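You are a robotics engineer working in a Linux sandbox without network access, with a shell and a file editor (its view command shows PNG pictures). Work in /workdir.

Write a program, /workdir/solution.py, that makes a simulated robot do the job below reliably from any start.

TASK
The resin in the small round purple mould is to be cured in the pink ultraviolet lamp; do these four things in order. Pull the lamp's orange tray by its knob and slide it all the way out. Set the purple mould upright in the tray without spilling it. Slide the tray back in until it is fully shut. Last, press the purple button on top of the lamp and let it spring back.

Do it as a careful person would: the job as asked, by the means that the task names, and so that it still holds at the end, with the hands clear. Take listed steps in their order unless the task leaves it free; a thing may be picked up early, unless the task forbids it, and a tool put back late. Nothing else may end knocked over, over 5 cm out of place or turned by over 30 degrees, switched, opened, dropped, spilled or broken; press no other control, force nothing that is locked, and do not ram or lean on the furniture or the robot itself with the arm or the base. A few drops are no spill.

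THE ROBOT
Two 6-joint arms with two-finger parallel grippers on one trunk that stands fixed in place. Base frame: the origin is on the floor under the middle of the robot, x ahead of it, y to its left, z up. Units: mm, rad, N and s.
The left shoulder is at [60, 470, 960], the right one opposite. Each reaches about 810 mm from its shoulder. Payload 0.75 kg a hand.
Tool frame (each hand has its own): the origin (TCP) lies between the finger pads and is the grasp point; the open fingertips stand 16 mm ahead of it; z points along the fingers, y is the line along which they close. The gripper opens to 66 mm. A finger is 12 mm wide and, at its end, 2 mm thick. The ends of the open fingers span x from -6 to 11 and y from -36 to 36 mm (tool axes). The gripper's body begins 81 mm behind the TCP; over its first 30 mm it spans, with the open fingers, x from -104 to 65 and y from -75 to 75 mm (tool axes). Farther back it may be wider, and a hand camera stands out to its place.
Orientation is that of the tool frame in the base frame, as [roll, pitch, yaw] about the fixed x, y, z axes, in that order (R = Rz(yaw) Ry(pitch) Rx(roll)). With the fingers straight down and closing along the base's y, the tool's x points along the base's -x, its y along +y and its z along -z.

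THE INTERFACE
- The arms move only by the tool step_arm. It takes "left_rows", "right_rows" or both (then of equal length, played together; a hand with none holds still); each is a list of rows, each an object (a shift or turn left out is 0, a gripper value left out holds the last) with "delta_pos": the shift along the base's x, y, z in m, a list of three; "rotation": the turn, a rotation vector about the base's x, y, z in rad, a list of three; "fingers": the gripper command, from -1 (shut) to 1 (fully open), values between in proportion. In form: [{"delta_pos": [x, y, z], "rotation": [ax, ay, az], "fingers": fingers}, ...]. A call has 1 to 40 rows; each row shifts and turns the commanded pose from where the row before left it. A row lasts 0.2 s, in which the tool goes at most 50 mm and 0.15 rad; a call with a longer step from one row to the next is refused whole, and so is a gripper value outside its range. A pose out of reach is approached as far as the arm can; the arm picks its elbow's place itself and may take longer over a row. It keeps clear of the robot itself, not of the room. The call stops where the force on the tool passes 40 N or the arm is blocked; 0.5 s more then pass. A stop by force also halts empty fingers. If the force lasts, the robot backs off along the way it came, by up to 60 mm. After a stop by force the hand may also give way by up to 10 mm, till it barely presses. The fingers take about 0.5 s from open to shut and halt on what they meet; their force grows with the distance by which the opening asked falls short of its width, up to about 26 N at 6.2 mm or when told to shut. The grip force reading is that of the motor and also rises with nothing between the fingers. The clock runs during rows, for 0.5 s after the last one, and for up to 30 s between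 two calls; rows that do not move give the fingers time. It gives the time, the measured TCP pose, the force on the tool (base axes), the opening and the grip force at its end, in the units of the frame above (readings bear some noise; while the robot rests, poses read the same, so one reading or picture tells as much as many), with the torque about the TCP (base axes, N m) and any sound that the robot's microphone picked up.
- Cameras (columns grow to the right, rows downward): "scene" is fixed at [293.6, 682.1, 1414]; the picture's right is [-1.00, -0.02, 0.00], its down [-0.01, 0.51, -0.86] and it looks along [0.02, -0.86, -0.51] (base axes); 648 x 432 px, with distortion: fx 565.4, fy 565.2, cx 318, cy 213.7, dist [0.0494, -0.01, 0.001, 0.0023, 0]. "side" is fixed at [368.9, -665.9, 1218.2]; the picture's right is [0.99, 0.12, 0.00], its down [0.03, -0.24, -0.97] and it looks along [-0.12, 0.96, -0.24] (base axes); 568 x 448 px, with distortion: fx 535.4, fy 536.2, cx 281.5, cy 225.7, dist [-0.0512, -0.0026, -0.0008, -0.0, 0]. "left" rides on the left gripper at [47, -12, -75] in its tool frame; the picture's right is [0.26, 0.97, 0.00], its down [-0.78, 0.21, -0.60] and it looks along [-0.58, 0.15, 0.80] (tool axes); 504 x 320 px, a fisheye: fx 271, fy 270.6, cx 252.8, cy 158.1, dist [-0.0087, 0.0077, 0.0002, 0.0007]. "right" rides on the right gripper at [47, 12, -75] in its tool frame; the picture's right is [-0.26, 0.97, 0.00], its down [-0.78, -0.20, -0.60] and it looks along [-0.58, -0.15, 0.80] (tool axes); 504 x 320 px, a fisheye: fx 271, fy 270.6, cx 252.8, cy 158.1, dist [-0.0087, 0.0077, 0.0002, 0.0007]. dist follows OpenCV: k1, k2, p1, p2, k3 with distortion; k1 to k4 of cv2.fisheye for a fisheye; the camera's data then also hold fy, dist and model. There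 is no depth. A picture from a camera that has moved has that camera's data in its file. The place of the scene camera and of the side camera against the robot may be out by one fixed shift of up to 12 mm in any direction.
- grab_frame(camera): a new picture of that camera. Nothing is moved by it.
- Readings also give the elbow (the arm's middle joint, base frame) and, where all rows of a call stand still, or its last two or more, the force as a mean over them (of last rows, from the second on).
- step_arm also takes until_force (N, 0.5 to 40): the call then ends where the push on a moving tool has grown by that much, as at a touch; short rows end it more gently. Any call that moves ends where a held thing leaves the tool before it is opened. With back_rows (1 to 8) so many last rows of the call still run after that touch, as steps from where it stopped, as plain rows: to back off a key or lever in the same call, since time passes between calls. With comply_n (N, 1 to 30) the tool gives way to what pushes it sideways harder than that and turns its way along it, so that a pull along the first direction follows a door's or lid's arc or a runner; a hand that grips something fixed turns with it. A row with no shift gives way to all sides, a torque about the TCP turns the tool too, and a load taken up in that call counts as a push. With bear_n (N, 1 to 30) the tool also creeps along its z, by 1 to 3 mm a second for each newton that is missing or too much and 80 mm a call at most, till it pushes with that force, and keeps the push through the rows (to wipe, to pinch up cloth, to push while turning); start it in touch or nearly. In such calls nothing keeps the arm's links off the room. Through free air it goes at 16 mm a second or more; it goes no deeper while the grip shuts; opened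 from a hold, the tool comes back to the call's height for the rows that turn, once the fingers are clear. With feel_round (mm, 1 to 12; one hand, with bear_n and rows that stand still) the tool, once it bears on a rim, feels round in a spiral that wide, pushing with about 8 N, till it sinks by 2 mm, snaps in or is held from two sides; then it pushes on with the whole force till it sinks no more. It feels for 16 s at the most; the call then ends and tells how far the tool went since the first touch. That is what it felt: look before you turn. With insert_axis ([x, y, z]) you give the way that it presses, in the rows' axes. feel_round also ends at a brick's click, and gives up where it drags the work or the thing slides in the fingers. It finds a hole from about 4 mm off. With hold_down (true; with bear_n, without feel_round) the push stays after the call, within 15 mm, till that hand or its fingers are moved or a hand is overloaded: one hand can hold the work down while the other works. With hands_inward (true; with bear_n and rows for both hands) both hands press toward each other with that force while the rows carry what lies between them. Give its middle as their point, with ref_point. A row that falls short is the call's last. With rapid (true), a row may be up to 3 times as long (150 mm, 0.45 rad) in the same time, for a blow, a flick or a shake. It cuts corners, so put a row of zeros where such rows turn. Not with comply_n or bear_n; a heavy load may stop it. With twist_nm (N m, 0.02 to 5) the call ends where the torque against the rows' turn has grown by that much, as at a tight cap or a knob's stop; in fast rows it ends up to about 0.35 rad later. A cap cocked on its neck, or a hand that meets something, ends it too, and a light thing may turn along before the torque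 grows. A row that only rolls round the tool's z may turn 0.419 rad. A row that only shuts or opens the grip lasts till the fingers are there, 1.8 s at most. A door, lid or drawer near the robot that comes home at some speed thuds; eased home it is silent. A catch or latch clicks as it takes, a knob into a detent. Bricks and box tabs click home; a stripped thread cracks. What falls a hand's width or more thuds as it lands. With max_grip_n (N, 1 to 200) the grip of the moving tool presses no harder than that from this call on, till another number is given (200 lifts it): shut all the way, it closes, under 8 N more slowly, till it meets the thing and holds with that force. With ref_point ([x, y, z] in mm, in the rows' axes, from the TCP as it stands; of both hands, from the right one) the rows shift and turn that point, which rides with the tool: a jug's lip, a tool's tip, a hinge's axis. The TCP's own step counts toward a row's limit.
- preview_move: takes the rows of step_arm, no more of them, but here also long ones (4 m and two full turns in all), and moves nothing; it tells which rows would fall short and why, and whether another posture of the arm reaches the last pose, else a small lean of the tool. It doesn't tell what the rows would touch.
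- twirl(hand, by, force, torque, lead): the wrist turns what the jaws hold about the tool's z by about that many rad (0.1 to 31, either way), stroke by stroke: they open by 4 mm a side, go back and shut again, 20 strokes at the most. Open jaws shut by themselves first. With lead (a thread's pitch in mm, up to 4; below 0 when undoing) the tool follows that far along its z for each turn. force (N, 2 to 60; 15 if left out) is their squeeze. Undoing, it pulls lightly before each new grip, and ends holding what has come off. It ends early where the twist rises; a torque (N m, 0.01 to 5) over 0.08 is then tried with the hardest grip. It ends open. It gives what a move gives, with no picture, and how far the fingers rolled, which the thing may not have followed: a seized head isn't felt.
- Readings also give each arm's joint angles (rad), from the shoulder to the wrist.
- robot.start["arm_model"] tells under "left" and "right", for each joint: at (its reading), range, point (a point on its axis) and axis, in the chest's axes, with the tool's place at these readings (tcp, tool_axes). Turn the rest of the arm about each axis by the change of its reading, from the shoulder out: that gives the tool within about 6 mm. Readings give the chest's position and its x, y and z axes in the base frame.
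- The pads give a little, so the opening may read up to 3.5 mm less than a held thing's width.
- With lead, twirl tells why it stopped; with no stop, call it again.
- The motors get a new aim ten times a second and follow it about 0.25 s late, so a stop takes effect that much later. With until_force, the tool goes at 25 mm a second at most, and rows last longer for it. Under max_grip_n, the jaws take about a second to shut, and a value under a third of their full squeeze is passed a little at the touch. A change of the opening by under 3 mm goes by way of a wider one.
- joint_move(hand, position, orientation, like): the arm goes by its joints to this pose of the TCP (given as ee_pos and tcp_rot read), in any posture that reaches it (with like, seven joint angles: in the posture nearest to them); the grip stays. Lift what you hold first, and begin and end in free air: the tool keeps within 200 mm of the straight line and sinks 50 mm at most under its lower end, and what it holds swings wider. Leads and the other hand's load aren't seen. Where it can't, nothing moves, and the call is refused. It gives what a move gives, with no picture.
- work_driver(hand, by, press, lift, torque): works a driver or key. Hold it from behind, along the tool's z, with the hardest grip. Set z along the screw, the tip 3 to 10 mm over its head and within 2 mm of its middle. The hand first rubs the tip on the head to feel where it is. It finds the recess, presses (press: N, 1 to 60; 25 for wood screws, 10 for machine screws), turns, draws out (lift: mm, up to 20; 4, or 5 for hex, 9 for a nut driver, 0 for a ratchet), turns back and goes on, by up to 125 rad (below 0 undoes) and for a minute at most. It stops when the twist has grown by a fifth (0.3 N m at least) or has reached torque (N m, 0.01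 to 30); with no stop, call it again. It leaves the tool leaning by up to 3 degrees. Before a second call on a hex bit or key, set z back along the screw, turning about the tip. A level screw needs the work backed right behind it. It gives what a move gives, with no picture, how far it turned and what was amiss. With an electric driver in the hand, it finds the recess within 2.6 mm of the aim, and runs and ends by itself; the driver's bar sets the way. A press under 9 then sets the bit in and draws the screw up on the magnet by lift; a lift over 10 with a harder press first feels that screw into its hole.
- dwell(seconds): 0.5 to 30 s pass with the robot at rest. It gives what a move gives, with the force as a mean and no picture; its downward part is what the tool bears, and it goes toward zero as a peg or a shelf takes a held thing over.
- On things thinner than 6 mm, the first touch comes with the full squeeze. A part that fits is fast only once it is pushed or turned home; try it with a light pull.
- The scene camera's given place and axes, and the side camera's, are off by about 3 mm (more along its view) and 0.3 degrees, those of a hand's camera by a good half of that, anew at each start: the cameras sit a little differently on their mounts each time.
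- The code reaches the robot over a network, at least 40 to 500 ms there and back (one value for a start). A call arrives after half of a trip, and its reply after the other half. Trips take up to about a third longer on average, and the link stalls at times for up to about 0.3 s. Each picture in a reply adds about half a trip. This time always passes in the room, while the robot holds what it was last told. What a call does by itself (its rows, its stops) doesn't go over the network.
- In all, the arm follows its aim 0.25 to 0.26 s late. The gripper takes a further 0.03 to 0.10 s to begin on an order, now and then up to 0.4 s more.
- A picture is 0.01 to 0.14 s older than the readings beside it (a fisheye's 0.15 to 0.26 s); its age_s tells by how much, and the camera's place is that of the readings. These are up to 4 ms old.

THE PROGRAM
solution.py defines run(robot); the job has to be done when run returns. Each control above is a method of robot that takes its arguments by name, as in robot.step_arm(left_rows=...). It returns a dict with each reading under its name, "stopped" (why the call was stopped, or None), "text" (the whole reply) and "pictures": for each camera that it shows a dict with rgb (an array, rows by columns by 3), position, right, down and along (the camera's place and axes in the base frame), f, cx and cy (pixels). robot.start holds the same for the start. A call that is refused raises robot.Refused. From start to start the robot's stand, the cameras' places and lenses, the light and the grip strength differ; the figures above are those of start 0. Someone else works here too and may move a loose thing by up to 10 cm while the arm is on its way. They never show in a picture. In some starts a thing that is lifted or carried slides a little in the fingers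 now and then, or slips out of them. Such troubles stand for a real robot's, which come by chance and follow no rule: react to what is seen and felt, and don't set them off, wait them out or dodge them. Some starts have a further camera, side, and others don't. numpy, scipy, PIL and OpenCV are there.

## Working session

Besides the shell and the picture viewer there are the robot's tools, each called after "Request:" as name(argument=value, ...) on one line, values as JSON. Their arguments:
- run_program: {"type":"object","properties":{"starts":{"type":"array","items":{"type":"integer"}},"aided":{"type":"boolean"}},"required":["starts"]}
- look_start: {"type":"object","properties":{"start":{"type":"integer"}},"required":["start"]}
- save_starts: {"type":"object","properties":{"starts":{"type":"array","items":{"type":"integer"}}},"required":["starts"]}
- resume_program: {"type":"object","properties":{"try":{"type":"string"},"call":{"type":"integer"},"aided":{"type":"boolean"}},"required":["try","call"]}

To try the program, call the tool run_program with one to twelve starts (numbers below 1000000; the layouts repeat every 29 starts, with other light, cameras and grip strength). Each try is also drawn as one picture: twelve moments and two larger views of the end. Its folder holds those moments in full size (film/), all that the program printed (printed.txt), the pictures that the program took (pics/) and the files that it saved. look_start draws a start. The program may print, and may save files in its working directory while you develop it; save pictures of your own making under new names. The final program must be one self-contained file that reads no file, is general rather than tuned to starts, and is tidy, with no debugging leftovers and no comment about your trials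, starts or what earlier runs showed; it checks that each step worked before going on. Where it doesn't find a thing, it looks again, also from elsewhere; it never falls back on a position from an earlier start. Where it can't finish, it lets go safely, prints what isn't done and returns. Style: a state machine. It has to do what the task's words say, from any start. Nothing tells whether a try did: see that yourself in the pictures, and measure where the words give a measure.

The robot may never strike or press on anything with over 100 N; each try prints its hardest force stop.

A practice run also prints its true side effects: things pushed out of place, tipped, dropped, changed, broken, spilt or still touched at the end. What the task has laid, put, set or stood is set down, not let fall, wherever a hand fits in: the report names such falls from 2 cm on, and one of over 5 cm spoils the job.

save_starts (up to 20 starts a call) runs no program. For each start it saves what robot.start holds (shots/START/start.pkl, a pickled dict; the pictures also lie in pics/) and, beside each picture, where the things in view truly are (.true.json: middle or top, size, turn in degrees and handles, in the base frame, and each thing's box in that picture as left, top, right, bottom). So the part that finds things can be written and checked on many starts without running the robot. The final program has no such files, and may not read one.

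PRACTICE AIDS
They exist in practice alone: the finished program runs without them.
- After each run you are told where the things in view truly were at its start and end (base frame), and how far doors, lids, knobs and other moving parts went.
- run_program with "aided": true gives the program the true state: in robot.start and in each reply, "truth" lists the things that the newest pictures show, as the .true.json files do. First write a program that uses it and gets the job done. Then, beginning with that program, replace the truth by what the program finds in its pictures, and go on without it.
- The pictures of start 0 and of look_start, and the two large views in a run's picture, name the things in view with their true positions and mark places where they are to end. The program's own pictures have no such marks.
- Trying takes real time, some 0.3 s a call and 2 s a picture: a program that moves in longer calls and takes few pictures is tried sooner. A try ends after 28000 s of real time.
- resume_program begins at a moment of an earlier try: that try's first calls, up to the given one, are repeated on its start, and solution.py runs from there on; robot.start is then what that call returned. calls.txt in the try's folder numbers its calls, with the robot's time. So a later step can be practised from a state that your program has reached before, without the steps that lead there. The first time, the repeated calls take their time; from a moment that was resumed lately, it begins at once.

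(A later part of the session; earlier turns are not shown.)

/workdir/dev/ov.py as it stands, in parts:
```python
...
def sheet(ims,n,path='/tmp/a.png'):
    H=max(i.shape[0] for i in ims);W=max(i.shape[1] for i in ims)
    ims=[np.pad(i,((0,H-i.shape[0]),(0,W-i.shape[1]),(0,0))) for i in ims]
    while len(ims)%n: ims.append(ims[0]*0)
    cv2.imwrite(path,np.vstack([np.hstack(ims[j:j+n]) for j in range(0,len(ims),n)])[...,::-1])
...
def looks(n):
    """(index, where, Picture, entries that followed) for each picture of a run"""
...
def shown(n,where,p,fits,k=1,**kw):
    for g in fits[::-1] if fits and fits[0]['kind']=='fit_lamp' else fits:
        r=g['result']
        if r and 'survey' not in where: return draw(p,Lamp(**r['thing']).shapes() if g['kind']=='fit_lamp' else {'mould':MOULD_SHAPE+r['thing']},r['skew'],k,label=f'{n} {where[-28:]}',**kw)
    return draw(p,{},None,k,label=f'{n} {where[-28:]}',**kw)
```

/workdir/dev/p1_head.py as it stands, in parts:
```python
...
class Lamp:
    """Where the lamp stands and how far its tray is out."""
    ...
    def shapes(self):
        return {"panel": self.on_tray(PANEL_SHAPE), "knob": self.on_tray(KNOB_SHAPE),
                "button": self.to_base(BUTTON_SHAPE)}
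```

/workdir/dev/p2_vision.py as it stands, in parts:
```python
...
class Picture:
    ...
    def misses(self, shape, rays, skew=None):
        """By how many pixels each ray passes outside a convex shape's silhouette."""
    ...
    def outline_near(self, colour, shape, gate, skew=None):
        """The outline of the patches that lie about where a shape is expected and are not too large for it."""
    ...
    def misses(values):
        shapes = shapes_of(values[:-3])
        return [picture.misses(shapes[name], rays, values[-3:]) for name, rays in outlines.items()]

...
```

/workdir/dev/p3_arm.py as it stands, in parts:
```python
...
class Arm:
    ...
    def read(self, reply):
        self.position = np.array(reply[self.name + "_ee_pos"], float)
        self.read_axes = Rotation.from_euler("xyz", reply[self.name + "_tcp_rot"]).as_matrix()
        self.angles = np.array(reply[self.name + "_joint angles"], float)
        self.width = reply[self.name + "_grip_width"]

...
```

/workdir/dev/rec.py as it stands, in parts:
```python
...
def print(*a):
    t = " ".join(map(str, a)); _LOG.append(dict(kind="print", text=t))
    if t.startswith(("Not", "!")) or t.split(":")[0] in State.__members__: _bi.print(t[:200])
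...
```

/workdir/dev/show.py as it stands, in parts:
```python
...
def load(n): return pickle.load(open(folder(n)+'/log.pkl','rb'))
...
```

Request:
run_program(starts=[0,1,2,3,4,5])

```text
start 0: the program ran to its end; ended at 395 s after 196 calls; force stops 0; side effects: none; picture: runs/013_start0/film.png
truly, at the start (base frame, mm): ultraviolet lamp drawer middle [481.0, 120.0, 884.0], slid to 30.0 (shut 0.0, open 110.0); charm mould middle [355.0, -80.0, 869.0], turned -90.0 degrees; ultraviolet lamp tray top [490.0, 120.0, 876.0], turned -90.0 degrees; ultraviolet lamp key middle [500.0, 60.0, 958.0], slid to -0.0 (shut 0.0, open 3.0); curing cabinet dial middle [401.0, 370.0, 940.0], turned to 0.0 degrees (shut 0.0, open 90.0); coaster mould middle [355.0, 285.0, 871.0], turned -90.0 degrees; lid middle [360.0, -340.0, 973.0], turned -90.0 degrees; ultraviolet lamp middle [540.0, 120.0, 907.0], turned -90.0 degrees; bottle warmer dial middle [441.0, -262.0, 891.0], turned to 0.0 degrees (shut 0.0, open 90.0); ultraviolet resin bottle middle [360.0, -340.0, 919.0], turned -90.0 degrees; bottle warmer middle [530.0, -200.0, 902.0], turned -90.0 degrees; curing cabinet door middle [403.0, 533.0, 974.0], turned to 0.0 degrees (shut 0.0, open 105.0); curing cabinet middle [540.0, 500.0, 970.0], turned -90.0 degrees
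truly, at the end (base frame, mm): ultraviolet lamp drawer middle [509.0, 121.0, 884.0], slid to 0.0 (shut 0.0, open 110.0); charm mould middle [534.0, 101.0, 887.0], turned -90.0 degrees; ultraviolet lamp tray top [518.0, 121.0, 876.0], turned -91.0 degrees; ultraviolet lamp key middle [498.0, 61.0, 958.0], slid to -0.0 (shut 0.0, open 3.0); lid middle [360.0, -340.0, 973.0], turned -90.0 degrees; ultraviolet resin bottle middle [360.0, -340.0, 919.0], turned -90.0 degrees; curing cabinet dial middle [401.0, 370.0, 940.0], turned to 0.0 degrees (shut 0.0, open 90.0); coaster mould middle [355.0, 285.0, 871.0], turned -90.0 degrees; curing cabinet door middle [403.0, 533.0, 974.0], turned to 0.0 degrees (shut 0.0, open 105.0); bottle warmer dial middle [441.0, -262.0, 891.0], turned to 0.0 degrees (shut 0.0, open 90.0); curing cabinet middle [540.0, 500.0, 970.0], turned -90.0 degrees; bottle warmer middle [530.0, -200.0, 902.0], turned -90.0 degrees; resin pump middle [597.0, -490.0, 1096.0], slid to -0.0 (shut 0.0, open 30.0); ultraviolet lamp middle [538.0, 120.0, 907.0], turned -91.0 degrees
truly, parts that move: ultraviolet lamp drawer slides from 0 (shut) to 110 (open) mm: 30 at the start, -0 to 110 on the way, 0 at the end; ultraviolet lamp key slides from 0 (shut) to 3 (open) mm: -0 at the start, -0 to 3 on the way, -0 at the end; curing cabinet dial turns from 0 (shut) to 90 (open) degrees: 0 at the start, 0 to 0 on the way, 0 at the end; bottle warmer dial turns from 0 (shut) to 90 (open) degrees: 0 at the start, 0 to 0 on the way, 0 at the end; curing cabinet door turns from 0 (shut) to 105 (open) degrees: 0 at the start, 0 to 0 on the way, 0 at the end; resin pump slides from 0 (shut) to 30 (open) mm: -0 at the start, -0 to -0 on the way, -0 at the end
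!hack ('move', [-110, -298], 1, 1)
!moved to [-109.7 -298.    -1.5]

start 1: the program ran to its end; ended at 354 s after 169 calls; force stops 0; side effects: none; picture: runs/013_start1/film.png
truly, at the start (base frame, mm): ultraviolet lamp drawer middle [531.0, 20.0, 884.0], slid to 30.0 (shut 0.0, open 110.0); charm mould middle [405.0, -180.0, 869.0], turned -90.0 degrees; ultraviolet lamp tray top [540.0, 20.0, 876.0], turned -90.0 degrees; ultraviolet lamp key middle [550.0, -40.0, 958.0], slid to -0.0 (shut 0.0, open 3.0); coaster mould middle [405.0, 185.0, 871.0], turned -90.0 degrees; curing cabinet dial middle [451.0, 270.0, 940.0], turned to 0.0 degrees (shut 0.0, open 90.0); ultraviolet lamp middle [590.0, 20.0, 907.0], turned -90.0 degrees; bottle warmer dial middle [491.0, -362.0, 891.0], turned to 0.0 degrees (shut 0.0, open 90.0); ultraviolet resin bottle middle [410.0, -440.0, 919.0], turned -90.0 degrees; bottle warmer middle [580.0, -300.0, 902.0], turned -90.0 degrees; curing cabinet door middle [453.0, 433.0, 974.0], turned to 0.0 degrees (shut 0.0, open 105.0)
truly, at the end (base frame, mm): ultraviolet lamp drawer middle [562.0, 18.0, 884.0], slid to 0.0 (shut 0.0, open 110.0); charm mould middle [584.0, 1.0, 887.0], turned -75.0 degrees; ultraviolet lamp tray top [572.0, 18.0, 876.0], turned -89.0 degrees; ultraviolet lamp key middle [553.0, -42.0, 958.0], slid to -0.0 (shut 0.0, open 3.0); lid middle [410.0, -440.0, 973.0], turned -90.0 degrees; curing cabinet door middle [453.0, 433.0, 974.0], turned to 0.0 degrees (shut 0.0, open 105.0); curing cabinet dial middle [451.0, 270.0, 940.0], turned to 0.0 degrees (shut 0.0, open 90.0); ultraviolet resin bottle middle [410.0, -440.0, 919.0], turned -90.0 degrees; coaster mould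 middle [405.0, 185.0, 871.0], turned -90.0 degrees; bottle warmer dial middle [491.0, -362.0, 891.0], turned to 0.0 degrees (shut 0.0, open 90.0); curing cabinet middle [590.0, 400.0, 970.0], turned -90.0 degrees; bottle warmer middle [580.0, -300.0, 902.0], turned -90.0 degrees
truly, parts that move: ultraviolet lamp drawer slides from 0 (shut) to 110 (open) mm: 30 at the start, -0 to 110 on the way, 0 at the end; ultraviolet lamp key slides from 0 (shut) to 3 (open) mm: -0 at the start, -0 to 3 on the way, -0 at the end; curing cabinet dial turns from 0 (shut) to 90 (open) degrees: 0 at the start, 0 to 0 on the way, 0 at the end; bottle warmer dial turns from 0 (shut) to 90 (open) degrees: 0 at the start, 0 to 0 on the way, 0 at the end; curing cabinet door turns from 0 (shut) to 105 (open) degrees: 0 at the start, 0 to 0 on the way, 0 at the end
!hack ('move', [-25, -160], 1, 1)
!moved to [ -22.9 -158.9   -0. ]
PICK: the right hand does not see the mould

start 2: the program ran to its end; ended at 336 s after 157 calls; force stops 0; side effects: none; picture: runs/013_start2/film.png
truly, at the start (base frame, mm): ultraviolet lamp drawer middle [531.0, 70.0, 884.0], slid to 30.0 (shut 0.0, open 110.0); charm mould middle [405.0, -130.0, 869.0], turned -90.0 degrees; ultraviolet lamp tray top [540.0, 70.0, 876.0], turned -90.0 degrees; ultraviolet lamp key middle [550.0, 10.0, 958.0], slid to -0.0 (shut 0.0, open 3.0); coaster mould middle [405.0, 235.0, 871.0], turned -90.0 degrees; curing cabinet dial middle [451.0, 320.0, 940.0], turned to 0.0 degrees (shut 0.0, open 90.0); lid middle [410.0, -390.0, 973.0], turned -90.0 degrees; bottle warmer dial middle [491.0, -312.0, 891.0], turned to 0.0 degrees (shut 0.0, open 90.0); ultraviolet lamp middle [590.0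, 70.0, 907.0], turned -90.0 degrees; ultraviolet resin bottle middle [410.0, -390.0, 919.0], turned -90.0 degrees; bottle warmer middle [580.0, -250.0, 902.0], turned -90.0 degrees; curing cabinet door middle [453.0, 483.0, 974.0], turned to 0.0 degrees (shut 0.0, open 105.0)
truly, at the end (base frame, mm): ultraviolet lamp drawer middle [561.0, 67.0, 884.0], slid to 0.0 (shut 0.0, open 110.0); charm mould middle [583.0, 33.0, 887.0], turned -92.0 degrees; ultraviolet lamp key middle [553.0, 7.0, 958.0], slid to -0.0 (shut 0.0, open 3.0); lid middle [410.0, -390.0, 973.0], turned -90.0 degrees; curing cabinet dial middle [451.0, 320.0, 940.0], turned to 0.0 degrees (shut 0.0, open 90.0); ultraviolet resin bottle middle [410.0, -390.0, 919.0], turned -90.0 degrees; curing cabinet door middle [453.0, 483.0, 974.0], turned to 0.0 degrees (shut 0.0, open 105.0); coaster mould middle [405.0, 235.0, 871.0], turned -90.0 degrees; bottle warmer dial middle [491.0, -312.0, 891.0], turned to 0.0 degrees (shut 0.0, open 90.0); curing cabinet middle [590.0, 450.0, 970.0], turned -90.0 degrees; bottle warmer middle [580.0, -250.0, 902.0], turned -90.0 degrees
truly, parts that move: ultraviolet lamp drawer slides from 0 (shut) to 110 (open) mm: 30 at the start, -0 to 110 on the way, 0 at the end; ultraviolet lamp key slides from 0 (shut) to 3 (open) mm: -0 at the start, -0 to 3 on the way, -0 at the end; curing cabinet dial turns from 0 (shut) to 90 (open) degrees: 0 at the start, 0 to 0 on the way, 0 at the end; bottle warmer dial turns from 0 (shut) to 90 (open) degrees: 0 at the start, 0 to 0 on the way, 0 at the end; curing cabinet door turns from 0 (shut) to 105 (open) degrees: 0 at the start, 0 to 0 on the way, 0 at the end; resin pump slides from 0 (shut) to 30 (open) mm: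 -0 at the start, -0 to -0 on the way, -0 at the end
!hack ('move', [-50, -275], 1, 1)
!moved to [ -47.7 -274.7    0.3]
PICK: the right hand does not see the mould

start 3: the program ran to its end; ended at 332 s after 178 calls; force stops 0; side effects: none; picture: runs/013_start3/film.png
truly, at the start (base frame, mm): ultraviolet lamp drawer middle [481.0, 120.0, 884.0], slid to 30.0 (shut 0.0, open 110.0); charm mould middle [355.0, -80.0, 869.0], turned -90.0 degrees; ultraviolet lamp tray top [490.0, 120.0, 876.0], turned -90.0 degrees; ultraviolet lamp key middle [500.0, 60.0, 958.0], slid to -0.0 (shut 0.0, open 3.0); curing cabinet dial middle [401.0, 370.0, 940.0], turned to 0.0 degrees (shut 0.0, open 90.0); coaster mould middle [355.0, 285.0, 871.0], turned -90.0 degrees; lid middle [360.0, -340.0, 973.0], turned -90.0 degrees; ultraviolet lamp middle [540.0, 120.0, 907.0], turned -90.0 degrees; bottle warmer dial middle [441.0, -262.0, 891.0], turned to 0.0 degrees (shut 0.0, open 90.0); ultraviolet resin bottle middle [360.0, -340.0, 919.0], turned -90.0 degrees; bottle warmer middle [530.0, -200.0, 902.0], turned -90.0 degrees; curing cabinet door middle [403.0, 533.0, 974.0], turned to 0.0 degrees (shut 0.0, open 105.0); curing cabinet middle [540.0, 500.0, 970.0], turned -90.0 degrees
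truly, at the end (base frame, mm): ultraviolet lamp drawer middle [510.0, 119.0, 884.0], slid to 0.1 (shut 0.0, open 110.0); charm mould middle [532.0, 97.0, 887.0], turned -91.0 degrees; ultraviolet lamp key middle [500.0, 58.0, 958.0], slid to -0.0 (shut 0.0, open 3.0); lid middle [360.0, -340.0, 973.0], turned -90.0 degrees; ultraviolet resin bottle middle [360.0, -340.0, 919.0], turned -90.0 degrees; curing cabinet dial middle [401.0, 370.0, 940.0], turned to 0.0 degrees (shut 0.0, open 90.0); coaster mould middle [355.0, 285.0, 871.0], turned -90.0 degrees; curing cabinet door middle [403.0, 533.0, 974.0], turned to 0.0 degrees (shut 0.0, open 105.0); bottle warmer dial middle [441.0, -262.0, 891.0], turned to 0.0 degrees (shut 0.0, open 90.0); curing cabinet middle [540.0, 500.0, 970.0], turned -90.0 degrees; bottle warmer middle [530.0, -200.0, 902.0], turned -90.0 degrees; resin pump middle [597.0, -490.0, 1096.0], slid to -0.0 (shut 0.0, open 30.0); ultraviolet lamp middle [539.0, 119.0, 907.0], turned -90.0 degrees
truly, parts that move: ultraviolet lamp drawer slides from 0 (shut) to 110 (open) mm: 30 at the start, -0 to 110 on the way, 0.1 at the end; ultraviolet lamp key slides from 0 (shut) to 3 (open) mm: -0 at the start, -0 to 3 on the way, -0 at the end; curing cabinet dial turns from 0 (shut) to 90 (open) degrees: 0 at the start, 0 to 0 on the way, 0 at the end; bottle warmer dial turns from 0 (shut) to 90 (open) degrees: 0 at the start, 0 to 0 on the way, 0 at the end; curing cabinet door turns from 0 (shut) to 105 (open) degrees: 0 at the start, 0 to 0 on the way, 0 at the end; resin pump slides from 0 (shut) to 30 (open) mm: -0 at the start, -0 to -0 on the way, -0 at the end
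!hack ('move', [-110, -105], 0, 0)
!moved to [-110.4 -104.1   -0.3]

start 4: the program ran to its end; ended at 20 s after 14 calls; force stops 0; side effects: none; picture: runs/013_start4/film.png
truly, at the start (base frame, mm): ultraviolet lamp drawer middle [531.0, 20.0, 884.0], slid to 30.0 (shut 0.0, open 110.0); charm mould middle [405.0, -180.0, 869.0], turned -90.0 degrees; ultraviolet lamp tray top [540.0, 20.0, 876.0], turned -90.0 degrees; ultraviolet lamp key middle [550.0, -40.0, 958.0], slid to -0.0 (shut 0.0, open 3.0); coaster mould middle [405.0, 185.0, 871.0], turned -90.0 degrees; curing cabinet dial middle [451.0, 270.0, 940.0], turned to 0.0 degrees (shut 0.0, open 90.0); ultraviolet lamp middle [590.0, 20.0, 907.0], turned -90.0 degrees; lid middle [410.0, -440.0, 973.0], turned -90.0 degrees; curing cabinet door middle [453.0, 433.0, 974.0], turned to 0.0 degrees (shut 0.0, open 105.0); bottle warmer dial middle [491.0, -362.0, 891.0], turned to 0.0 degrees (shut 0.0, open 90.0); ultraviolet resin bottle middle [410.0, -440.0, 919.0], turned -90.0 degrees; bottle warmer middle [580.0, -300.0, 902.0], turned -90.0 degrees; curing cabinet middle [590.0, 400.0, 970.0], turned -90.0 degrees
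truly, at the end (base frame, mm): ultraviolet lamp drawer middle [531.0, 20.0, 884.0], slid to 30.0 (shut 0.0, open 110.0); charm mould middle [405.0, -180.0, 869.0], turned -90.0 degrees; ultraviolet lamp tray top [540.0, 20.0, 876.0], turned -90.0 degrees; ultraviolet lamp key middle [550.0, -40.0, 958.0], slid to -0.0 (shut 0.0, open 3.0); ultraviolet lamp middle [590.0, 20.0, 907.0], turned -90.0 degrees; coaster mould middle [405.0, 185.0, 871.0], turned -90.0 degrees; curing cabinet dial middle [451.0, 270.0, 940.0], turned to 0.0 degrees (shut 0.0, open 90.0); lid middle [410.0, -440.0, 973.0], turned -90.0 degrees; ultraviolet resin bottle middle [410.0, -440.0, 919.0], turned -90.0 degrees; ultraviolet lamp cord middle [778.0, -50.0, 895.0]; bottle warmer middle [580.0, -300.0, 902.0], turned -90.0 degrees; bottle warmer dial middle [491.0, -362.0, 891.0], turned to 0.0 degrees (shut 0.0, open 90.0); curing cabinet middle [590.0, 400.0, 970.0], turned -90.0 degrees; curing cabinet door middle [453.0, 433.0, 974.0], turned to 0.0 degrees (shut 0.0, open 105.0); ultraviolet lamp plug middle [838.0, -70.0, 1030.0], turned -90.0 degrees
truly, parts that move: ultraviolet lamp drawer slides from 0 (shut) to 110 (open) mm: 30 at the start, 30 to 30 on the way, 30 at the end; ultraviolet lamp key slides from 0 (shut) to 3 (open) mm: -0 at the start, -0 to -0 on the way, -0 at the end; curing cabinet dial turns from 0 (shut) to 90 (open) degrees: 0 at the start, 0 to 0 on the way, 0 at the end; curing cabinet door turns from 0 (shut) to 105 (open) degrees: 0 at the start, 0 to 0 on the way, 0 at the end; bottle warmer dial turns from 0 (shut) to 90 (open) degrees: 0 at the start, 0 to 0 on the way, 0 at the end
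!hack ('move', [-170, -130], 1, 1)
Traceback (most recent call last):
  File "solution.py", line 1048, in run
    try: _run(_Rec(robot))
         ~~~~^^^^^^^^^^^^^
  File "solution.py", line 1089, in _run
    j.open_tray()
    ~~~~~~~~~~~^^
  File "solution.py", line 768, in open_tray
    self.slide_tray(TRAVEL)
    ~~~~~~~~~~~~~~~^^^^^^^^
  File "solution.py", line 944, in slide_tray
    if self.face_knob(45) > 12:
       ~~~~~~~~~~~~~~^^^^
  File "solution.py", line 936, in face_knob
    return self.see_lamp()
           ~~~~~~~~~~~~~^^
  File "solution.py", line 867, in see_lamp
    raise Trouble(f"the {arm.name} hand does not see the lamp")
<run_path>.Trouble: the left hand does not see the lamp

start 5: the program ran to its end; ended at 327 s after 156 calls; force stops 0; side effects: none; picture: runs/013_start5/film.png
truly, at the start (base frame, mm): ultraviolet lamp drawer middle [531.0, 70.0, 884.0], slid to 30.0 (shut 0.0, open 110.0); charm mould middle [405.0, -130.0, 869.0], turned -90.0 degrees; ultraviolet lamp tray top [540.0, 70.0, 876.0], turned -90.0 degrees; ultraviolet lamp key middle [550.0, 10.0, 958.0], slid to -0.0 (shut 0.0, open 3.0); curing cabinet dial middle [451.0, 320.0, 940.0], turned to 0.0 degrees (shut 0.0, open 90.0); coaster mould middle [405.0, 235.0, 871.0], turned -90.0 degrees; ultraviolet lamp middle [590.0, 70.0, 907.0], turned -90.0 degrees; lid middle [410.0, -390.0, 973.0], turned -90.0 degrees; curing cabinet door middle [453.0, 483.0, 974.0], turned to 0.0 degrees (shut 0.0, open 105.0); bottle warmer dial middle [491.0, -312.0, 891.0], turned to 0.0 degrees (shut 0.0, open 90.0); ultraviolet resin bottle middle [410.0, -390.0, 919.0], turned -90.0 degrees; curing cabinet middle [590.0, 450.0, 970.0], turned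 -90.0 degrees; bottle warmer middle [580.0, -250.0, 902.0], turned -90.0 degrees
truly, at the end (base frame, mm): ultraviolet lamp drawer middle [551.0, 79.0, 884.0], slid to 0.0 (shut 0.0, open 110.0); charm mould middle [575.0, 32.0, 887.0], turned -104.0 degrees; ultraviolet lamp tray top [560.0, 79.0, 876.0], turned -90.0 degrees; ultraviolet lamp key middle [541.0, 19.0, 958.0], slid to -0.0 (shut 0.0, open 3.0); lid middle [410.0, -390.0, 973.0], turned -90.0 degrees; curing cabinet dial middle [451.0, 320.0, 940.0], turned to 0.0 degrees (shut 0.0, open 90.0); ultraviolet resin bottle middle [410.0, -390.0, 919.0], turned -90.0 degrees; curing cabinet door middle [453.0, 483.0, 974.0], turned to 0.0 degrees (shut 0.0, open 105.0); coaster mould middle [405.0, 235.0, 871.0], turned -90.0 degrees; bottle warmer dial middle [491.0, -312.0, 891.0], turned to 0.0 degrees (shut 0.0, open 90.0); curing cabinet middle [590.0, 450.0, 970.0], turned -90.0 degrees; bottle warmer middle [580.0, -250.0, 902.0], turned -90.0 degrees
truly, parts that move: ultraviolet lamp drawer slides from 0 (shut) to 110 (open) mm: 30 at the start, -0 to 110 on the way, 0 at the end; ultraviolet lamp key slides from 0 (shut) to 3 (open) mm: -0 at the start, -0 to 3 on the way, -0 at the end; curing cabinet dial turns from 0 (shut) to 90 (open) degrees: 0 at the start, 0 to 0 on the way, 0 at the end; curing cabinet door turns from 0 (shut) to 105 (open) degrees: 0 at the start, 0 to 0 on the way, 0 at the end; bottle warmer dial turns from 0 (shut) to 90 (open) degrees: 0 at the start, 0 to 0 on the way, 0 at the end
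!hack ('move', [-110, -122], 1, 1)
!moved to [-111.4 -118.1    1.1]
```

```bash
cd /workdir; python dev/show.py 13_4 | cut -c1-150; cat > /tmp/x.py <<'E'
exec(open('dev/ov.py').read())
L=[l for l in looks('13_4') if 'see_lamp' in l[1]]
ims=[shown(*l,k=1) for l in L]
for l in L:
    p=l[2]; im=(255*p.light**(1/2.2)).astype('u1'); im[p.masks['panel']]=(0,255,0); im[p.masks['knob']]=(0,0,255); im[p.masks['button']]=(255,0,0); ims.append(im)
sheet(ims,3)
E
python /tmp/x.py
```

```text
   >> !hack ('move', [-170, -130], 1, 1)
5 park l d (-45.3,225.1,0.8) p (226.2,321.1,1120.3) F 5,-9,8 w 65.9  
6 park r d (-32.4,-195.0,-21.5) p (227.0,-322.3,1119.8) F 4,9,8 w 65.9  
7 face_knob l d (139.6,-301.6,-90.4) p (366.9,23.3,1029.9) F -7,20,-6 w 65.9  
8 face_knob l d (-5.7,3.1,27.6) p (364.6,23.2,1034.8) F 0,1,-8 w 65.9  
   19 open_tray lamp (517.2,28.1,857.2) yaw 0.4 out 29.5 skew (1.7,-1.9,-2.7) bkp
10 face_knob l d (36.1,1.6,-63.9) p (393.9,28.0,996.1) F 0,-3,6 w 65.9  
11 face_knob l d (5.8,-0.6,-5.8) p (399.2,29.1,988.2) F -8,13,1 w 65.9  
   23 open_tray lamp (518.2,27.8,856.8) yaw 0.5 out 30.2 skew (1.7,-1.9,-2.8) bkp
13 face_knob l d (38.0,-2.0,-51.5) p (435.6,27.3,933.9) F -11,15,0 w 65.9  
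   26 open_tray lamp (524.9,28.0,856.2) yaw 0.1 out 34.8 skew (1.9,-1.5,-2.4) bk
   27 open_tray lamp (525.4,27.2,856.1) yaw -0.5 out 35.1 skew (1.9,-1.5,-2.8) bk
```

View /tmp/a.png

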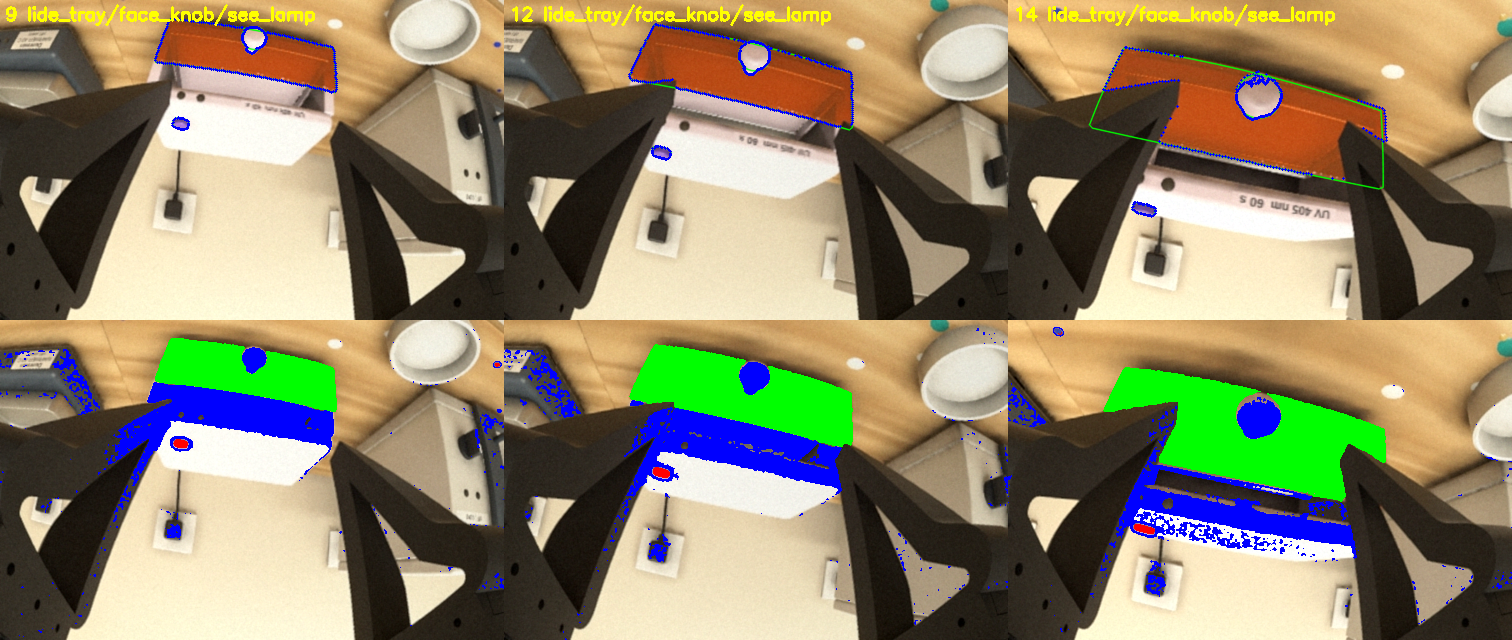

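```bash
cd /workdir; cat > /tmp/x.py <<'E'
exec(open('dev/ov.py').read())
import glob,os
from multiprocessing import Pool
def one(r):
    out=[]
    for n,w,p,fits in looks(r):
        if 'see_lamp' not in w or not fits: continue
        g=fits[0]['result']
        if not g: out.append((r,n,w,None)); continue
        S=Lamp(**g['thing']).shapes(); d={}
        for k in S:
            rays=p.outline_near(k,S[k],12,g['skew'])
            if len(rays)<8: d[k]=(0,0,0); continue
            m=p.misses(S[k],rays,g['skew']); d[k]=(round((abs(m)<1.5).mean(),2),round((m>1.5).mean(),2),len(rays))
        out.append((r,n,w.replace('/see_lamp',''),d,len(fits)))
    return out
runs=[os.path.basename(d).replace('start','').lstrip('0') for d in sorted(glob.glob('runs/01[0-3]_*')+glob.glob('runs/009_*'))]
with Pool(2) as P: R=sum(P.map(one,runs),[])
print(len(R),[x[:3] for x in R if x[3] is None])
R=[x for x in R if x[3]]
import re
for k in ('panel','knob'):
    print(k)
    for x in sorted(R,key=lambda x:x[3][k][0])[:14]: print(re.sub(r'np.float64','',str(x)))
    print(np.percentile([x[3][k][0]*100 for x in R],[1,5,25,50]),np.percentile([x[3][k][1]*100 for x in R],[50,90,99,100]))
E
time python /tmp/x.py
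```

```text
428 [('9_14', 134, 'shut_tray/slide_tray/face_knob/see_lamp')]
panel
('11_18', 28, 'plan/face_knob', {'panel': ((0.14), (0.73), 363), 'knob': ((0.52), (0.44), 64), 'button': ((1.0), (0.0), 24)}, 2)
('13_4', 14, 'open_tray/slide_tray/face_knob', {'panel': ((0.49), (0.12), 187), 'knob': ((0.62), (0.07), 138), 'button': ((1.0), (0.0), 46)}, 2)
('12_4', 13, 'open_tray/slide_tray/face_knob', {'panel': ((0.53), (0.13), 150), 'knob': ((0.74), (0.06), 126), 'button': ((1.0), (0.0), 46)}, 1)
('9_10', 26, 'plan', {'panel': ((0.55), (0.06), 296), 'knob': ((0.51), (0.35), 114), 'button': (0, 0, 0)}, 1)
('10_15', 13, 'open_tray/slide_tray/face_knob', {'panel': ((0.55), (0.07), 184), 'knob': ((0.8), (0.11), 117), 'button': ((0.97), (0.0), 37)}, 1)
('13_2', 13, 'open_tray/slide_tray/face_knob', {'panel': ((0.55), (0.0), 191), 'knob': ((0.9), (0.1), 116), 'button': ((1.0), (0.0), 49)}, 1)
('11_17', 13, 'open_tray/slide_tray/face_knob', {'panel': ((0.56), (0.0), 191), 'knob': ((0.84), (0.06), 119), 'button': ((1.0), (0.0), 48)}, 1)
('12_2', 13, 'open_tray/slide_tray/face_knob', {'panel': ((0.56), (0.0), 192), 'knob': ((0.91), (0.09), 115), 'button': ((1.0), (0.0), 48)}, 1)
('9_10', 13, 'open_tray/slide_tray/face_knob', {'panel': ((0.57), (0.08), 168), 'knob': ((0.69), (0.09), 121), 'button': ((1.0), (0.0), 44)}, 1)
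('9_14', 28, 'plan', {'panel': ((0.6), (0.06), 262), 'knob': ((0.19), (0.6), 107), 'button': (0, 0, 0)}, 1)
('12_5', 13, 'open_tray/slide_tray/face_knob', {'panel': ((0.6), (0.0), 165), 'knob': ((0.84), (0.14), 105), 'button': ((1.0), (0.0), 49)}, 1)
('9_13', 169, 'press/face_knob', {'panel': ((0.61), (0.04), 291), 'knob': ((0.61), (0.15), 92), 'button': ((0.1), (0.53), 49)}, 1)
('9_15', 13, 'open_tray/slide_tray/face_knob', {'panel': ((0.61), (0.0), 184), 'knob': ((0.81), (0.11), 117), 'button': ((0.98), (0.0), 40)}, 1)
('9_8', 13, 'open_tray/slide_tray/face_knob', {'panel': ((0.61), (0.0), 181), 'knob': ((0.85), (0.12), 110), 'button': ((1.0), (0.0), 48)}, 1)
[ 55.  64.  79.  85.] [  0.    0.   14.5  73. ]
knob
('9_13', 46, 'plan', {'panel': ((0.84), (0.0), 246), 'knob': (0, 0, 0), 'button': (0, 0, 0)}, 1)
('9_13', 65, 'plan', {'panel': ((0.85), (0.0), 250), 'knob': (0, 0, 0), 'button': (0, 0, 0)}, 1)
('9_9', 105, 'plan', {'panel': ((0.83), (0.17), 288), 'knob': ((0.06), (0.75), 113), 'button': (0, 0, 0)}, 1)
('9_14', 28, 'plan', {'panel': ((0.6), (0.06), 262), 'knob': ((0.19), (0.6), 107), 'button': (0, 0, 0)}, 1)
('9_10', 102, 'press/face_knob', {'panel': ((0.87), (0.0), 219), 'knob': ((0.2), (0.8), 214), 'button': ((1.0), (0.0), 41)}, 1)
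('9_8', 102, 'press/face_knob', {'panel': ((0.88), (0.0), 225), 'knob': ((0.23), (0.77), 189), 'button': ((1.0), (0.0), 42)}, 1)
('9_11', 101, 'press/face_knob', {'panel': ((0.88), (0.0), 220), 'knob': ((0.39), (0.61), 156), 'button': ((0.78), (0.0), 37)}, 1)
('9_13', 27, 'plan', {'panel': ((0.87), (0.09), 280), 'knob': ((0.4), (0.32), 109), 'button': (0, 0, 0)}, 1)
('9_9', 28, 'plan', {'panel': ((0.8), (0.15), 301), 'knob': ((0.4), (0.32), 117), 'button': (0, 0, 0)}, 1)
('9_9', 49, 'plan', {'panel': ((0.73), (0.24), 308), 'knob': ((0.4), (0.31), 114), 'button': (0, 0, 0)}, 1)
('9_9', 85, 'plan', {'panel': ((0.89), (0.09), 275), 'knob': ((0.4), (0.31), 112), 'button': (0, 0, 0)}, 1)
('9_9', 67, 'plan', {'panel': ((0.79), (0.19), 290), 'knob': ((0.42), (0.3), 112), 'button': (0, 0, 0)}, 1)
('9_12', 28, 'plan', {'panel': ((0.86), (0.02), 310), 'knob': ((0.5), (0.38), 121), 'button': (0, 0, 0)}, 1)
('9_15', 113, 'plan', {'panel': ((0.71), (0.02), 313), 'knob': ((0.5), (0.37), 115), 'button': (0, 0, 0)}, 1)
[ 20.8  51.   82.   83. ] [ 16.   19.   57.1  80. ]
real	0m16.091s
user	0m28.976s
sys	0m1.914s
```

```bash
cd /workdir; python dev/show.py 13_5 "" msp | awk '/moved to/{f=1} f' | cut -c1-130 | head -90
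```

```text
   >> !moved to [-111.4 -118.1    1.1]
   >> plan right 35 0 5 [-111.9 -221.1    0. ] [-44. -37.  18.] 3.8
71 park r d (1.3,1.9,-22.5) p (231.1,-318.5,1111.5) F 2,7,8 w 66.0  
72 use r d (0.0,0.0,0.0) p (229.8,-321.2,1110.1) F -1,-2,-2 w 66.0  
73 pick r d (100.7,190.2,-132.6) p (329.1,-135.3,975.5) F -5,-11,-1 w 66.0  
   114 pick mould (397.1,-27.9,858.3) skew (-1.1,4.6,0.3)
   >> mould [-114.3 -114.4   -2.1] 107.1
75 pick r d (0.0,0.0,0.0) p (329.1,-134.4,975.8) F -4,-10,-0 w 66.0  
   >> plan right 35 30 5 [-114.3 -114.4    0. ] [-44. -37.  18.] 3.8
76 pick r d (4.6,68.5,15.6) p (333.1,-63.8,989.0) F -8,-11,-2 w 66.0  
77 pick r d (0.9,-1.6,-12.8) p (335.4,-66.7,978.2) F -5,-13,-2 w 66.0  
   121 pick mould (398.1,-26.1,851.0) skew (-0.5,4.2,0.4)
   >> mould [-113.2 -112.6   -9.5] 7.7
79 pick r d (21.7,16.3,-46.2) p (355.3,-52.4,928.9) F -7,-11,2 w 66.0  
   125 pick mould (393.8,-29.5,856.0) skew (-1.6,4.7,0.4)
   >> mould [-117.5 -116.    -4.5] 7.5
81 pick r d (14.8,8.8,-20.6) p (370.6,-42.7,908.8) F -8,-12,3 w 66.0  
   129 pick mould (393.9,-31.2,857.4) skew (-3.0,4.6,0.3)
   130 pick mould (406.3,-20.3,782.9) skew (-1.1,4.7,0.2)
   131 pick mould (846.9,-26.4,145.3) skew (-0.9,4.5,0.4)
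   >> mould [-117.5 -117.7   -3.1] 2.2
83 pick r d (9.7,4.6,-15.9) p (379.6,-37.6,892.8) F -7,-12,3 w 66.0  
84 pick r d (10.4,4.0,-15.8) p (390.7,-33.5,877.6) F -8,-12,3 w 66.0  
   136 pick mould (394.5,-30.5,859.4) skew (-1.0,4.0,0.5)
   137 pick fit_mould None
   138 pick mould (762.7,-73.6,282.3) skew (-0.9,4.5,0.4)
   139 pick fit_mould None
   >> mould [-116.9 -117.    -1.1] 2.1
86 pick r d (0.0,0.0,0.0) p (391.0,-32.9,877.9) F -8,-12,3 w 51.6  
   143 pick mould (394.3,-29.4,859.6) skew (-1.1,4.1,0.4)
   >> held [-6.7 -1.2 17.7] 51.6
88 bring r d (1.6,1.5,31.8) p (391.4,-32.3,888.3) F -0,-1,-9 w 51.6  
   147 carry mould (394.4,-29.0,870.1) skew (-1.0,4.0,0.3)
   >> held [-6.9 -1.2 17.3] 51.6
90 bring r d (0.2,-19.7,0.6) p (392.5,-50.0,896.2) F 8,15,-4 w 51.6  
91 bring r d (-2.1,-4.0,-26.8) p (392.1,-52.6,888.9) F 1,3,5 w 51.6  
92 bring r d (1.2,-16.9,20.0) p (393.4,-69.4,891.3) F 8,14,-5 w 51.6  
   153 carry mould (396.4,-66.1,872.9) skew (-1.2,4.1,0.4)
   >> held [-7.3 -1.1 17.5] 51.6
94 bring r d (22.3,-2.3,-19.5) p (413.6,-74.0,883.9) F -8,-13,0 w 51.6  
95 bring r d (3.4,4.4,6.9) p (416.6,-70.2,891.0) F -9,-13,0 w 51.6  
96 bring r d (24.1,0.4,-0.7) p (441.0,-69.3,888.9) F -9,-13,1 w 51.6  
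97 bring r d (23.3,-0.7,0.9) p (464.2,-68.9,889.6) F -5,-7,3 w 51.6  
   160 carry mould (467.6,-66.3,871.1) skew (-1.1,4.1,0.4)
   >> held [-7.3 -1.5 17.4] 51.6
99 bring r d (-0.3,16.2,14.1) p (466.3,-54.5,903.0) F -9,-15,0 w 51.6  
100 bring r d (-2.7,18.0,14.8) p (462.5,-36.4,918.4) F -10,-17,-1 w 51.6  
   165 carry mould (466.3,-34.6,900.1) skew (-0.9,4.2,0.3)
   >> held [-7.4 -1.7 17.2] 51.6
102 bring r d (0.1,20.2,-0.2) p (462.0,-16.5,918.4) F -11,-20,-1 w 51.6  
103 bring r d (0.6,20.4,-0.3) p (463.3,4.4,916.7) F -12,-22,-2 w 51.6  
104 bring r d (-0.6,19.7,1.2) p (462.7,25.2,917.1) F -13,-24,-2 w 51.6  
105 bring r d (0.1,19.1,0.6) p (464.3,42.3,917.8) F -14,-27,-2 w 51.6  
   172 carry mould (468.1,44.1,899.7) skew (-1.0,4.8,0.4)
   >> held [-7.2 -1.6 17. ] 51.6
107 bring r d (-1.7,6.2,-15.4) p (464.2,47.3,909.7) F -13,-25,3 w 51.6  
108 bring r d (-1.6,1.2,-7.3) p (466.0,48.1,910.0) F 7,11,12 w 51.6  
109 bring r d (-2.5,2.0,16.2) p (464.0,49.8,910.4) F 11,16,7 w 51.6  
110 bring r d (-1.4,-1.3,-8.0) p (462.6,50.9,909.2) F 12,20,10 w 51.6  
111 put_down r d (-0.9,-1.6,-41.7) p (464.5,51.5,905.7) F -10,-18,22 w 51.6  
112 put_down r d (0.0,0.0,-14.5) p (462.3,59.2,898.1) F 6,16,28 w 51.6  
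113 put_down r d (0.0,0.0,0.0) p (462.3,61.0,903.3) F 5,11,2 w 62.4  
114 put_down r d (-5.8,0.8,42.9) p (449.6,61.0,898.5) F 12,23,5 w 61.2  
115 put_down r d (5.0,-3.0,-0.2) p (454.2,52.2,901.9) F -8,-17,3 w 61.4  
116 put_down r d (2.3,9.7,43.8) p (458.1,57.5,926.2) F -11,-22,-3 w 62.4  
117 put_down r d (-9.3,1.4,14.7) p (450.8,61.8,926.9) F 6,11,-4 w 62.4  
118 put_down r d (-2.0,-2.9,14.0) p (448.5,59.2,939.5) F 13,27,-2 w 62.4  
119 put_down r d (-37.8,-5.0,46.3) p (410.3,55.9,987.6) F 13,28,2 w 62.4  
120 put_down r d (0.0,0.0,0.0) p (409.7,54.6,987.6) F 11,29,2 w 66.0  
   189 set_down mould (454.8,50.1,878.5) skew (-1.4,5.0,0.4)
   >> mould [-55.6 -37.1  19.1] 17.1
122 park r d (-179.7,-374.6,122.4) p (231.4,-317.7,1138.0) F 4,9,6 w 66.0  
123 park r d (0.0,0.0,0.0) p (228.7,-320.7,1138.4) F -2,1,3 w 66.0  
124 face_knob l d (57.0,-235.4,-101.4) p (286.0,85.5,1024.3) F -4,16,-3 w 65.5  
125 face_knob l d (-3.5,1.9,25.1) p (282.5,82.6,1034.3) F 3,-5,-6 w 65.5  
   196 shut_tray lamp (494.7,86.3,858.4) yaw 0.5 out 110.9 skew (3.2,-2.6,-0.9) bkp
127 face_knob l d (13.9,-0.5,-58.8) p (294.2,84.0,998.9) F 0,-3,7 w 65.5  
   199 shut_tray lamp (494.3,86.5,858.0) yaw 0.6 out 110.7 skew (3.2,-2.6,-1.0) bkp
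129 face_knob l d (38.6,0.9,-61.1) p (333.8,86.0,937.5) F 2,-4,8 w 65.5  
   202 shut_tray lamp (494.0,86.8,857.8) yaw 0.9 out 110.1 skew (3.3,-2.0,-1.3) bkp
131 slide_tray l d (12.6,-0.7,-18.3) p (345.4,85.6,915.9) F -4,4,4 w 65.5  
132 slide_tray l d (13.5,-0.9,-15.1) p (358.1,86.7,897.2) F -8,12,3 w 65.5  
133 slide_tray l d (0.8,-2.0,3.6) p (360.5,83.3,900.5) F -8,17,-1 w 65.5  
134 slide_tray l d (0.0,0.0,0.0) p (361.2,83.4,900.8) F -6,16,-1 w 21.1  
135 slide_tray l d (55.0,0.9,0.0) p (413.0,83.3,901.3) F -11,13,1 w 20.9  
136 slide_tray l d (45.2,0.7,0.0) p (458.2,83.0,901.5) F -13,15,0 w 20.9  
137 slide_tray l d (18.0,0.3,0.0) p (472.7,82.5,901.3) F -15,12,4 w 20.9  
138 slide_tray l d (3.5,0.1,0.0) p (475.6,80.8,901.2) F -20,18,1 w 20.9  
139 slide_tray l d (0.0,0.0,0.0) p (480.6,85.5,900.3) F -11,13,2 w 65.8  
140 slide_tray l d (-55.4,-2.1,103.0) p (429.1,81.1,980.6) F 3,-1,-9 w 65.8  
```

```bash
cd /workdir; cat > /tmp/x.py <<'E'
exec(open('dev/ov.py').read())
L=[l for l in looks('13_5') if 98<=l[0]<=121]
ims=[shown(*l,k=1) for l in L]
import glob
print(sorted(glob.glob('runs/013_start5/film/*')))
sheet(ims,2)
E
python /tmp/x.py; for s in 17 19 21 23 25; do echo $s; python dev/show.py 11_$s set_down mp | cut -c1-100 | head -5; done
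```

```text
['runs/013_start5/film/00_0s.png', 'runs/013_start5/film/01_14s.png', 'runs/013_start5/film/02_42s.png', 'runs/013_start5/film/03_60s.png', 'runs/013_start5/film/04_80s.png', 'runs/013_start5/film/05_102s.png', 'runs/013_start5/film/06_123s.png', 'runs/013_start5/film/07_160s.png', 'runs/013_start5/film/08_189s.png', 'runs/013_start5/film/09_225s.png', 'runs/013_start5/film/10_281s.png', 'runs/013_start5/film/11_327s.png']
17
59 bring r d (-0.0,3.8,-14.8) p (469.6,27.7,902.8) F -4,-8,4 w 51.1  
60 put_down r d (0.0,0.0,-12.6) p (471.4,29.3,893.1) F 11,17,8 w 51.1  
61 put_down r d (0.0,0.0,0.0) p (471.5,29.5,893.5) F -7,-12,-2 w 62.1  
62 put_down r d (-4.8,1.6,42.5) p (465.0,28.2,902.8) F -2,-4,-9 w 62.1  
63 put_down r d (0.4,0.8,9.7) p (465.7,29.2,915.6) F -4,-7,-8 w 62.1  
19
63 bring r d (-0.4,5.1,-15.1) p (461.1,33.2,902.1) F -12,-21,-0 w 52.3  
64 put_down r d (0.0,0.0,-10.5) p (461.4,35.0,895.9) F -1,-2,5 w 52.3  
65 put_down r d (0.0,0.0,0.0) p (461.1,35.2,892.8) F 0,2,5 w 62.4  
66 put_down r d (-4.7,1.6,42.5) p (457.6,34.9,908.2) F 12,20,-3 w 62.4  
67 put_down r d (-8.4,-0.6,22.8) p (447.6,34.9,928.0) F 2,1,-8 w 62.4  
21
60 bring r d (2.0,2.5,-14.4) p (458.1,45.3,908.6) F -12,-18,-0 w 52.6  
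61 put_down r d (0.0,0.0,-11.2) p (461.6,47.9,902.8) F 9,19,10 w 52.6  
62 put_down r d (0.0,0.0,0.0) p (460.4,46.4,898.3) F 3,7,4 w 61.6  
63 put_down r d (-4.9,1.5,42.8) p (456.2,46.6,911.0) F -1,-0,-8 w 61.6  
64 put_down r d (-1.8,-0.7,6.4) p (455.9,46.3,921.1) F 2,3,-6 w 61.6  
23
59 bring r d (-0.4,4.2,-14.4) p (454.9,43.8,905.7) F -11,-20,0 w 52.2  
60 put_down r d (0.0,0.0,-10.9) p (456.8,46.3,901.2) F 3,6,7 w 52.2  
61 put_down r d (0.0,0.0,0.0) p (456.1,45.5,898.2) F -3,-7,3 w 62.2  
62 put_down r d (-5.0,1.8,42.6) p (450.8,45.5,910.4) F 0,-1,-9 w 62.2  
63 put_down r d (-0.8,-0.2,6.8) p (450.8,46.6,920.3) F 1,0,-7 w 62.2  
25
58 bring r d (-0.6,4.0,-14.5) p (453.5,34.6,899.9) F -13,-25,-1 w 52.4  
59 put_down r d (0.0,0.0,-10.3) p (455.2,36.9,895.1) F 6,11,7 w 52.4  
60 put_down r d (0.0,0.0,0.0) p (455.0,36.7,894.0) F 9,15,3 w 62.2  
61 put_down r d (-4.9,2.0,42.3) p (449.7,35.9,904.0) F 0,-1,-9 w 62.2  
62 put_down r d (-0.8,0.7,9.1) p (448.7,38.3,916.6) F -2,-3,-8 w 62.2  
```

View /tmp/a.png

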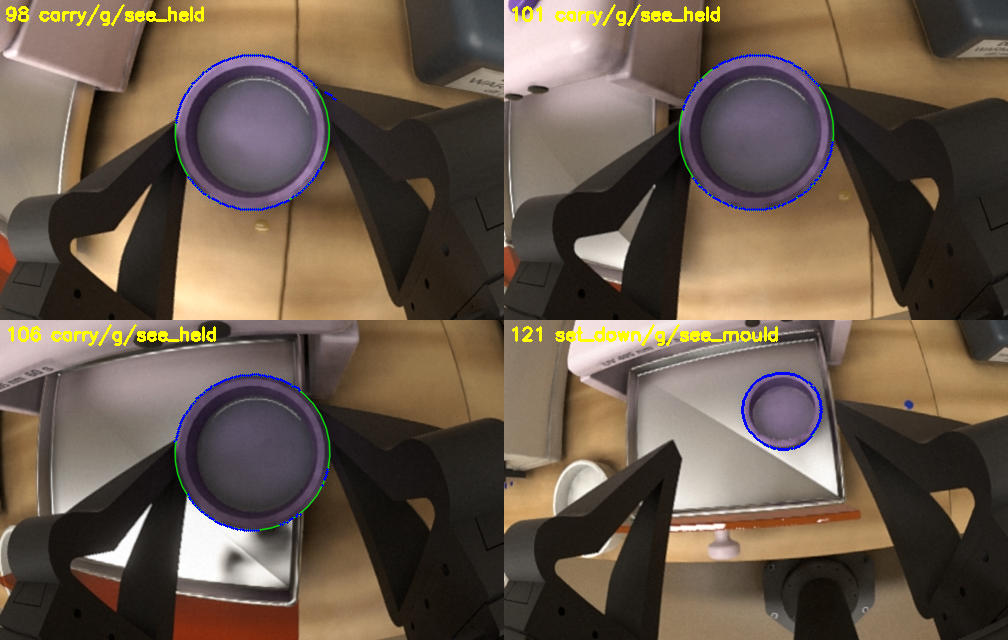

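```bash
cd /workdir; cat > /tmp/z.py <<'E'
import sys,glob,os,re; sys.path.insert(0,'/workdir/dev')
from show import load
import numpy as np
from scipy.spatial.transform import Rotation as Ro
for d in sorted(sum([glob.glob('/workdir/runs/%s_*'%a) for a in sys.argv[1:]],[])):
    r=os.path.basename(d).replace('start',''); L=load(r); out=[]; z0=None; prev=None
    for e in L:
        if e['kind']=='step_arm' and 'reply' in e:
            h='left' if 'left_rows' in e['args'] else 'right'; f=e['args'][h+'_rows'][0].get('fingers'); p=e['reply'][h+'_ee_pos']
            if f==-1 and 'pick' in e['where']: z0=p[2]
            if f is not None and .8<f<.9 and 'put_down' in e['where']: out.append('%.1f/%.1f F%.0f'%(prev[0][2]-z0,p[2]-z0,prev[1][2]))
            prev=(p,e['reply'][h+'_contact_force'])
    print(r,out,end=' | ')
E
python /tmp/z.py 010 011 012 013; echo; python dev/show.py 13_5 "" msp | awk '/moved to/{exit} {print}' | grep -E "lamp|put_down|plan" | cut -c1-130
```

```text
010_13 ['13.8/13.9 F12'] | 010_14 ['22.0/17.8 F4'] | 010_15 ['16.9/17.1 F8'] | 010_9 ['15.2/15.3 F11'] | 011_17 ['15.8/16.2 F8'] | 011_18 ['16.8/16.2 F5'] | 011_19 ['17.8/14.7 F5'] | 011_20 ['16.8/13.0 F6'] | 011_21 ['19.3/14.8 F10'] | 011_22 ['18.0/17.9 F5'] | 011_23 ['19.9/16.9 F7'] | 011_24 ['19.0/16.1 F7'] | 011_25 ['18.4/17.3 F7'] | 011_29 ['14.8/15.1 F9'] | 011_32 ['15.3/12.5 F9'] | 011_9 ['15.2/12.3 F6'] | 012_0 ['13.0/12.0 F5', '15.9/16.2 F9'] | 012_1 ['15.9/13.7 F4'] | 012_2 ['-0.5/-4.2 F14', '16.3/14.5 F6'] | 012_3 [] | 012_4 [] | 012_5 ['15.5/16.1 F-4', '19.5/19.6 F6'] | 013_0 ['-0.7/-3.1 F13', '0.7/-0.7 F11', '18.2/18.6 F10'] | 013_1 ['0.6/-2.5 F8', '17.5/15.6 F4'] | 013_2 ['-0.1/-3.3 F10', '17.1/15.4 F6'] | 013_3 ['-0.1/-2.7 F9', '-0.1/-2.0 F12', '18.7/18.5 F11'] | 013_4 [] | 013_5 ['0.5/0.2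 F15', '20.2/25.4 F28'] | 
   19 open_tray lamp (506.6,72.4,858.0) yaw 0.4 out 29.3 skew (3.4,-2.1,-1.2) bkp
   22 open_tray lamp (507.1,72.4,858.5) yaw 0.6 out 29.3 skew (3.5,-1.9,-1.4) bkp
   25 open_tray lamp (507.3,72.5,858.3) yaw 0.8 out 29.7 skew (3.5,-1.6,-1.7) bkp
   37 open_tray lamp (504.5,76.1,858.4) yaw 0.4 out 110.2 skew (3.1,-2.5,-1.2) bkp
   >> plan right 30 0 0 [-105.  -209.9    0. ] [-110. -122.    0.] 0.2
   43 face_knob lamp (514.0,86.8,864.3) yaw 0.3 out 112.3 skew (-1.1,4.2,0.8) bkp
   46 face_knob lamp (510.5,87.9,863.5) yaw 0.7 out 110.5 skew (-0.9,4.6,0.4) bkp
   >> plan right 30 0 0 [-111.9 -221.1    0. ] [-110. -122.    0.] 0.2
   >> plan right 30 0 0 [-107.4 -198.9    0. ] [-110. -122.    0.] 0.2
60 put_down r d (0.0,0.0,-12.2) p (397.6,-33.7,880.3) F -0,-1,15 w 51.4  
61 put_down r d (0.0,0.0,0.0) p (396.5,-31.9,880.0) F -1,-2,12 w 62.9  
62 put_down r d (-4.1,2.5,39.1) p (389.5,-31.9,886.8) F 5,7,-6 w 62.4  
63 put_down r d (1.6,-0.2,12.5) p (388.6,-32.6,896.4) F -1,-1,-9 w 62.4  
64 put_down r d (-2.9,0.4,22.1) p (388.3,-32.4,918.8) F 0,-1,-8 w 62.4  
65 put_down r d (-30.0,-0.3,51.9) p (358.8,-28.0,972.8) F 1,-2,-9 w 62.4  
66 put_down r d (0.0,0.0,0.0) p (358.7,-28.0,975.1) F 3,5,-7 w 66.0  
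```

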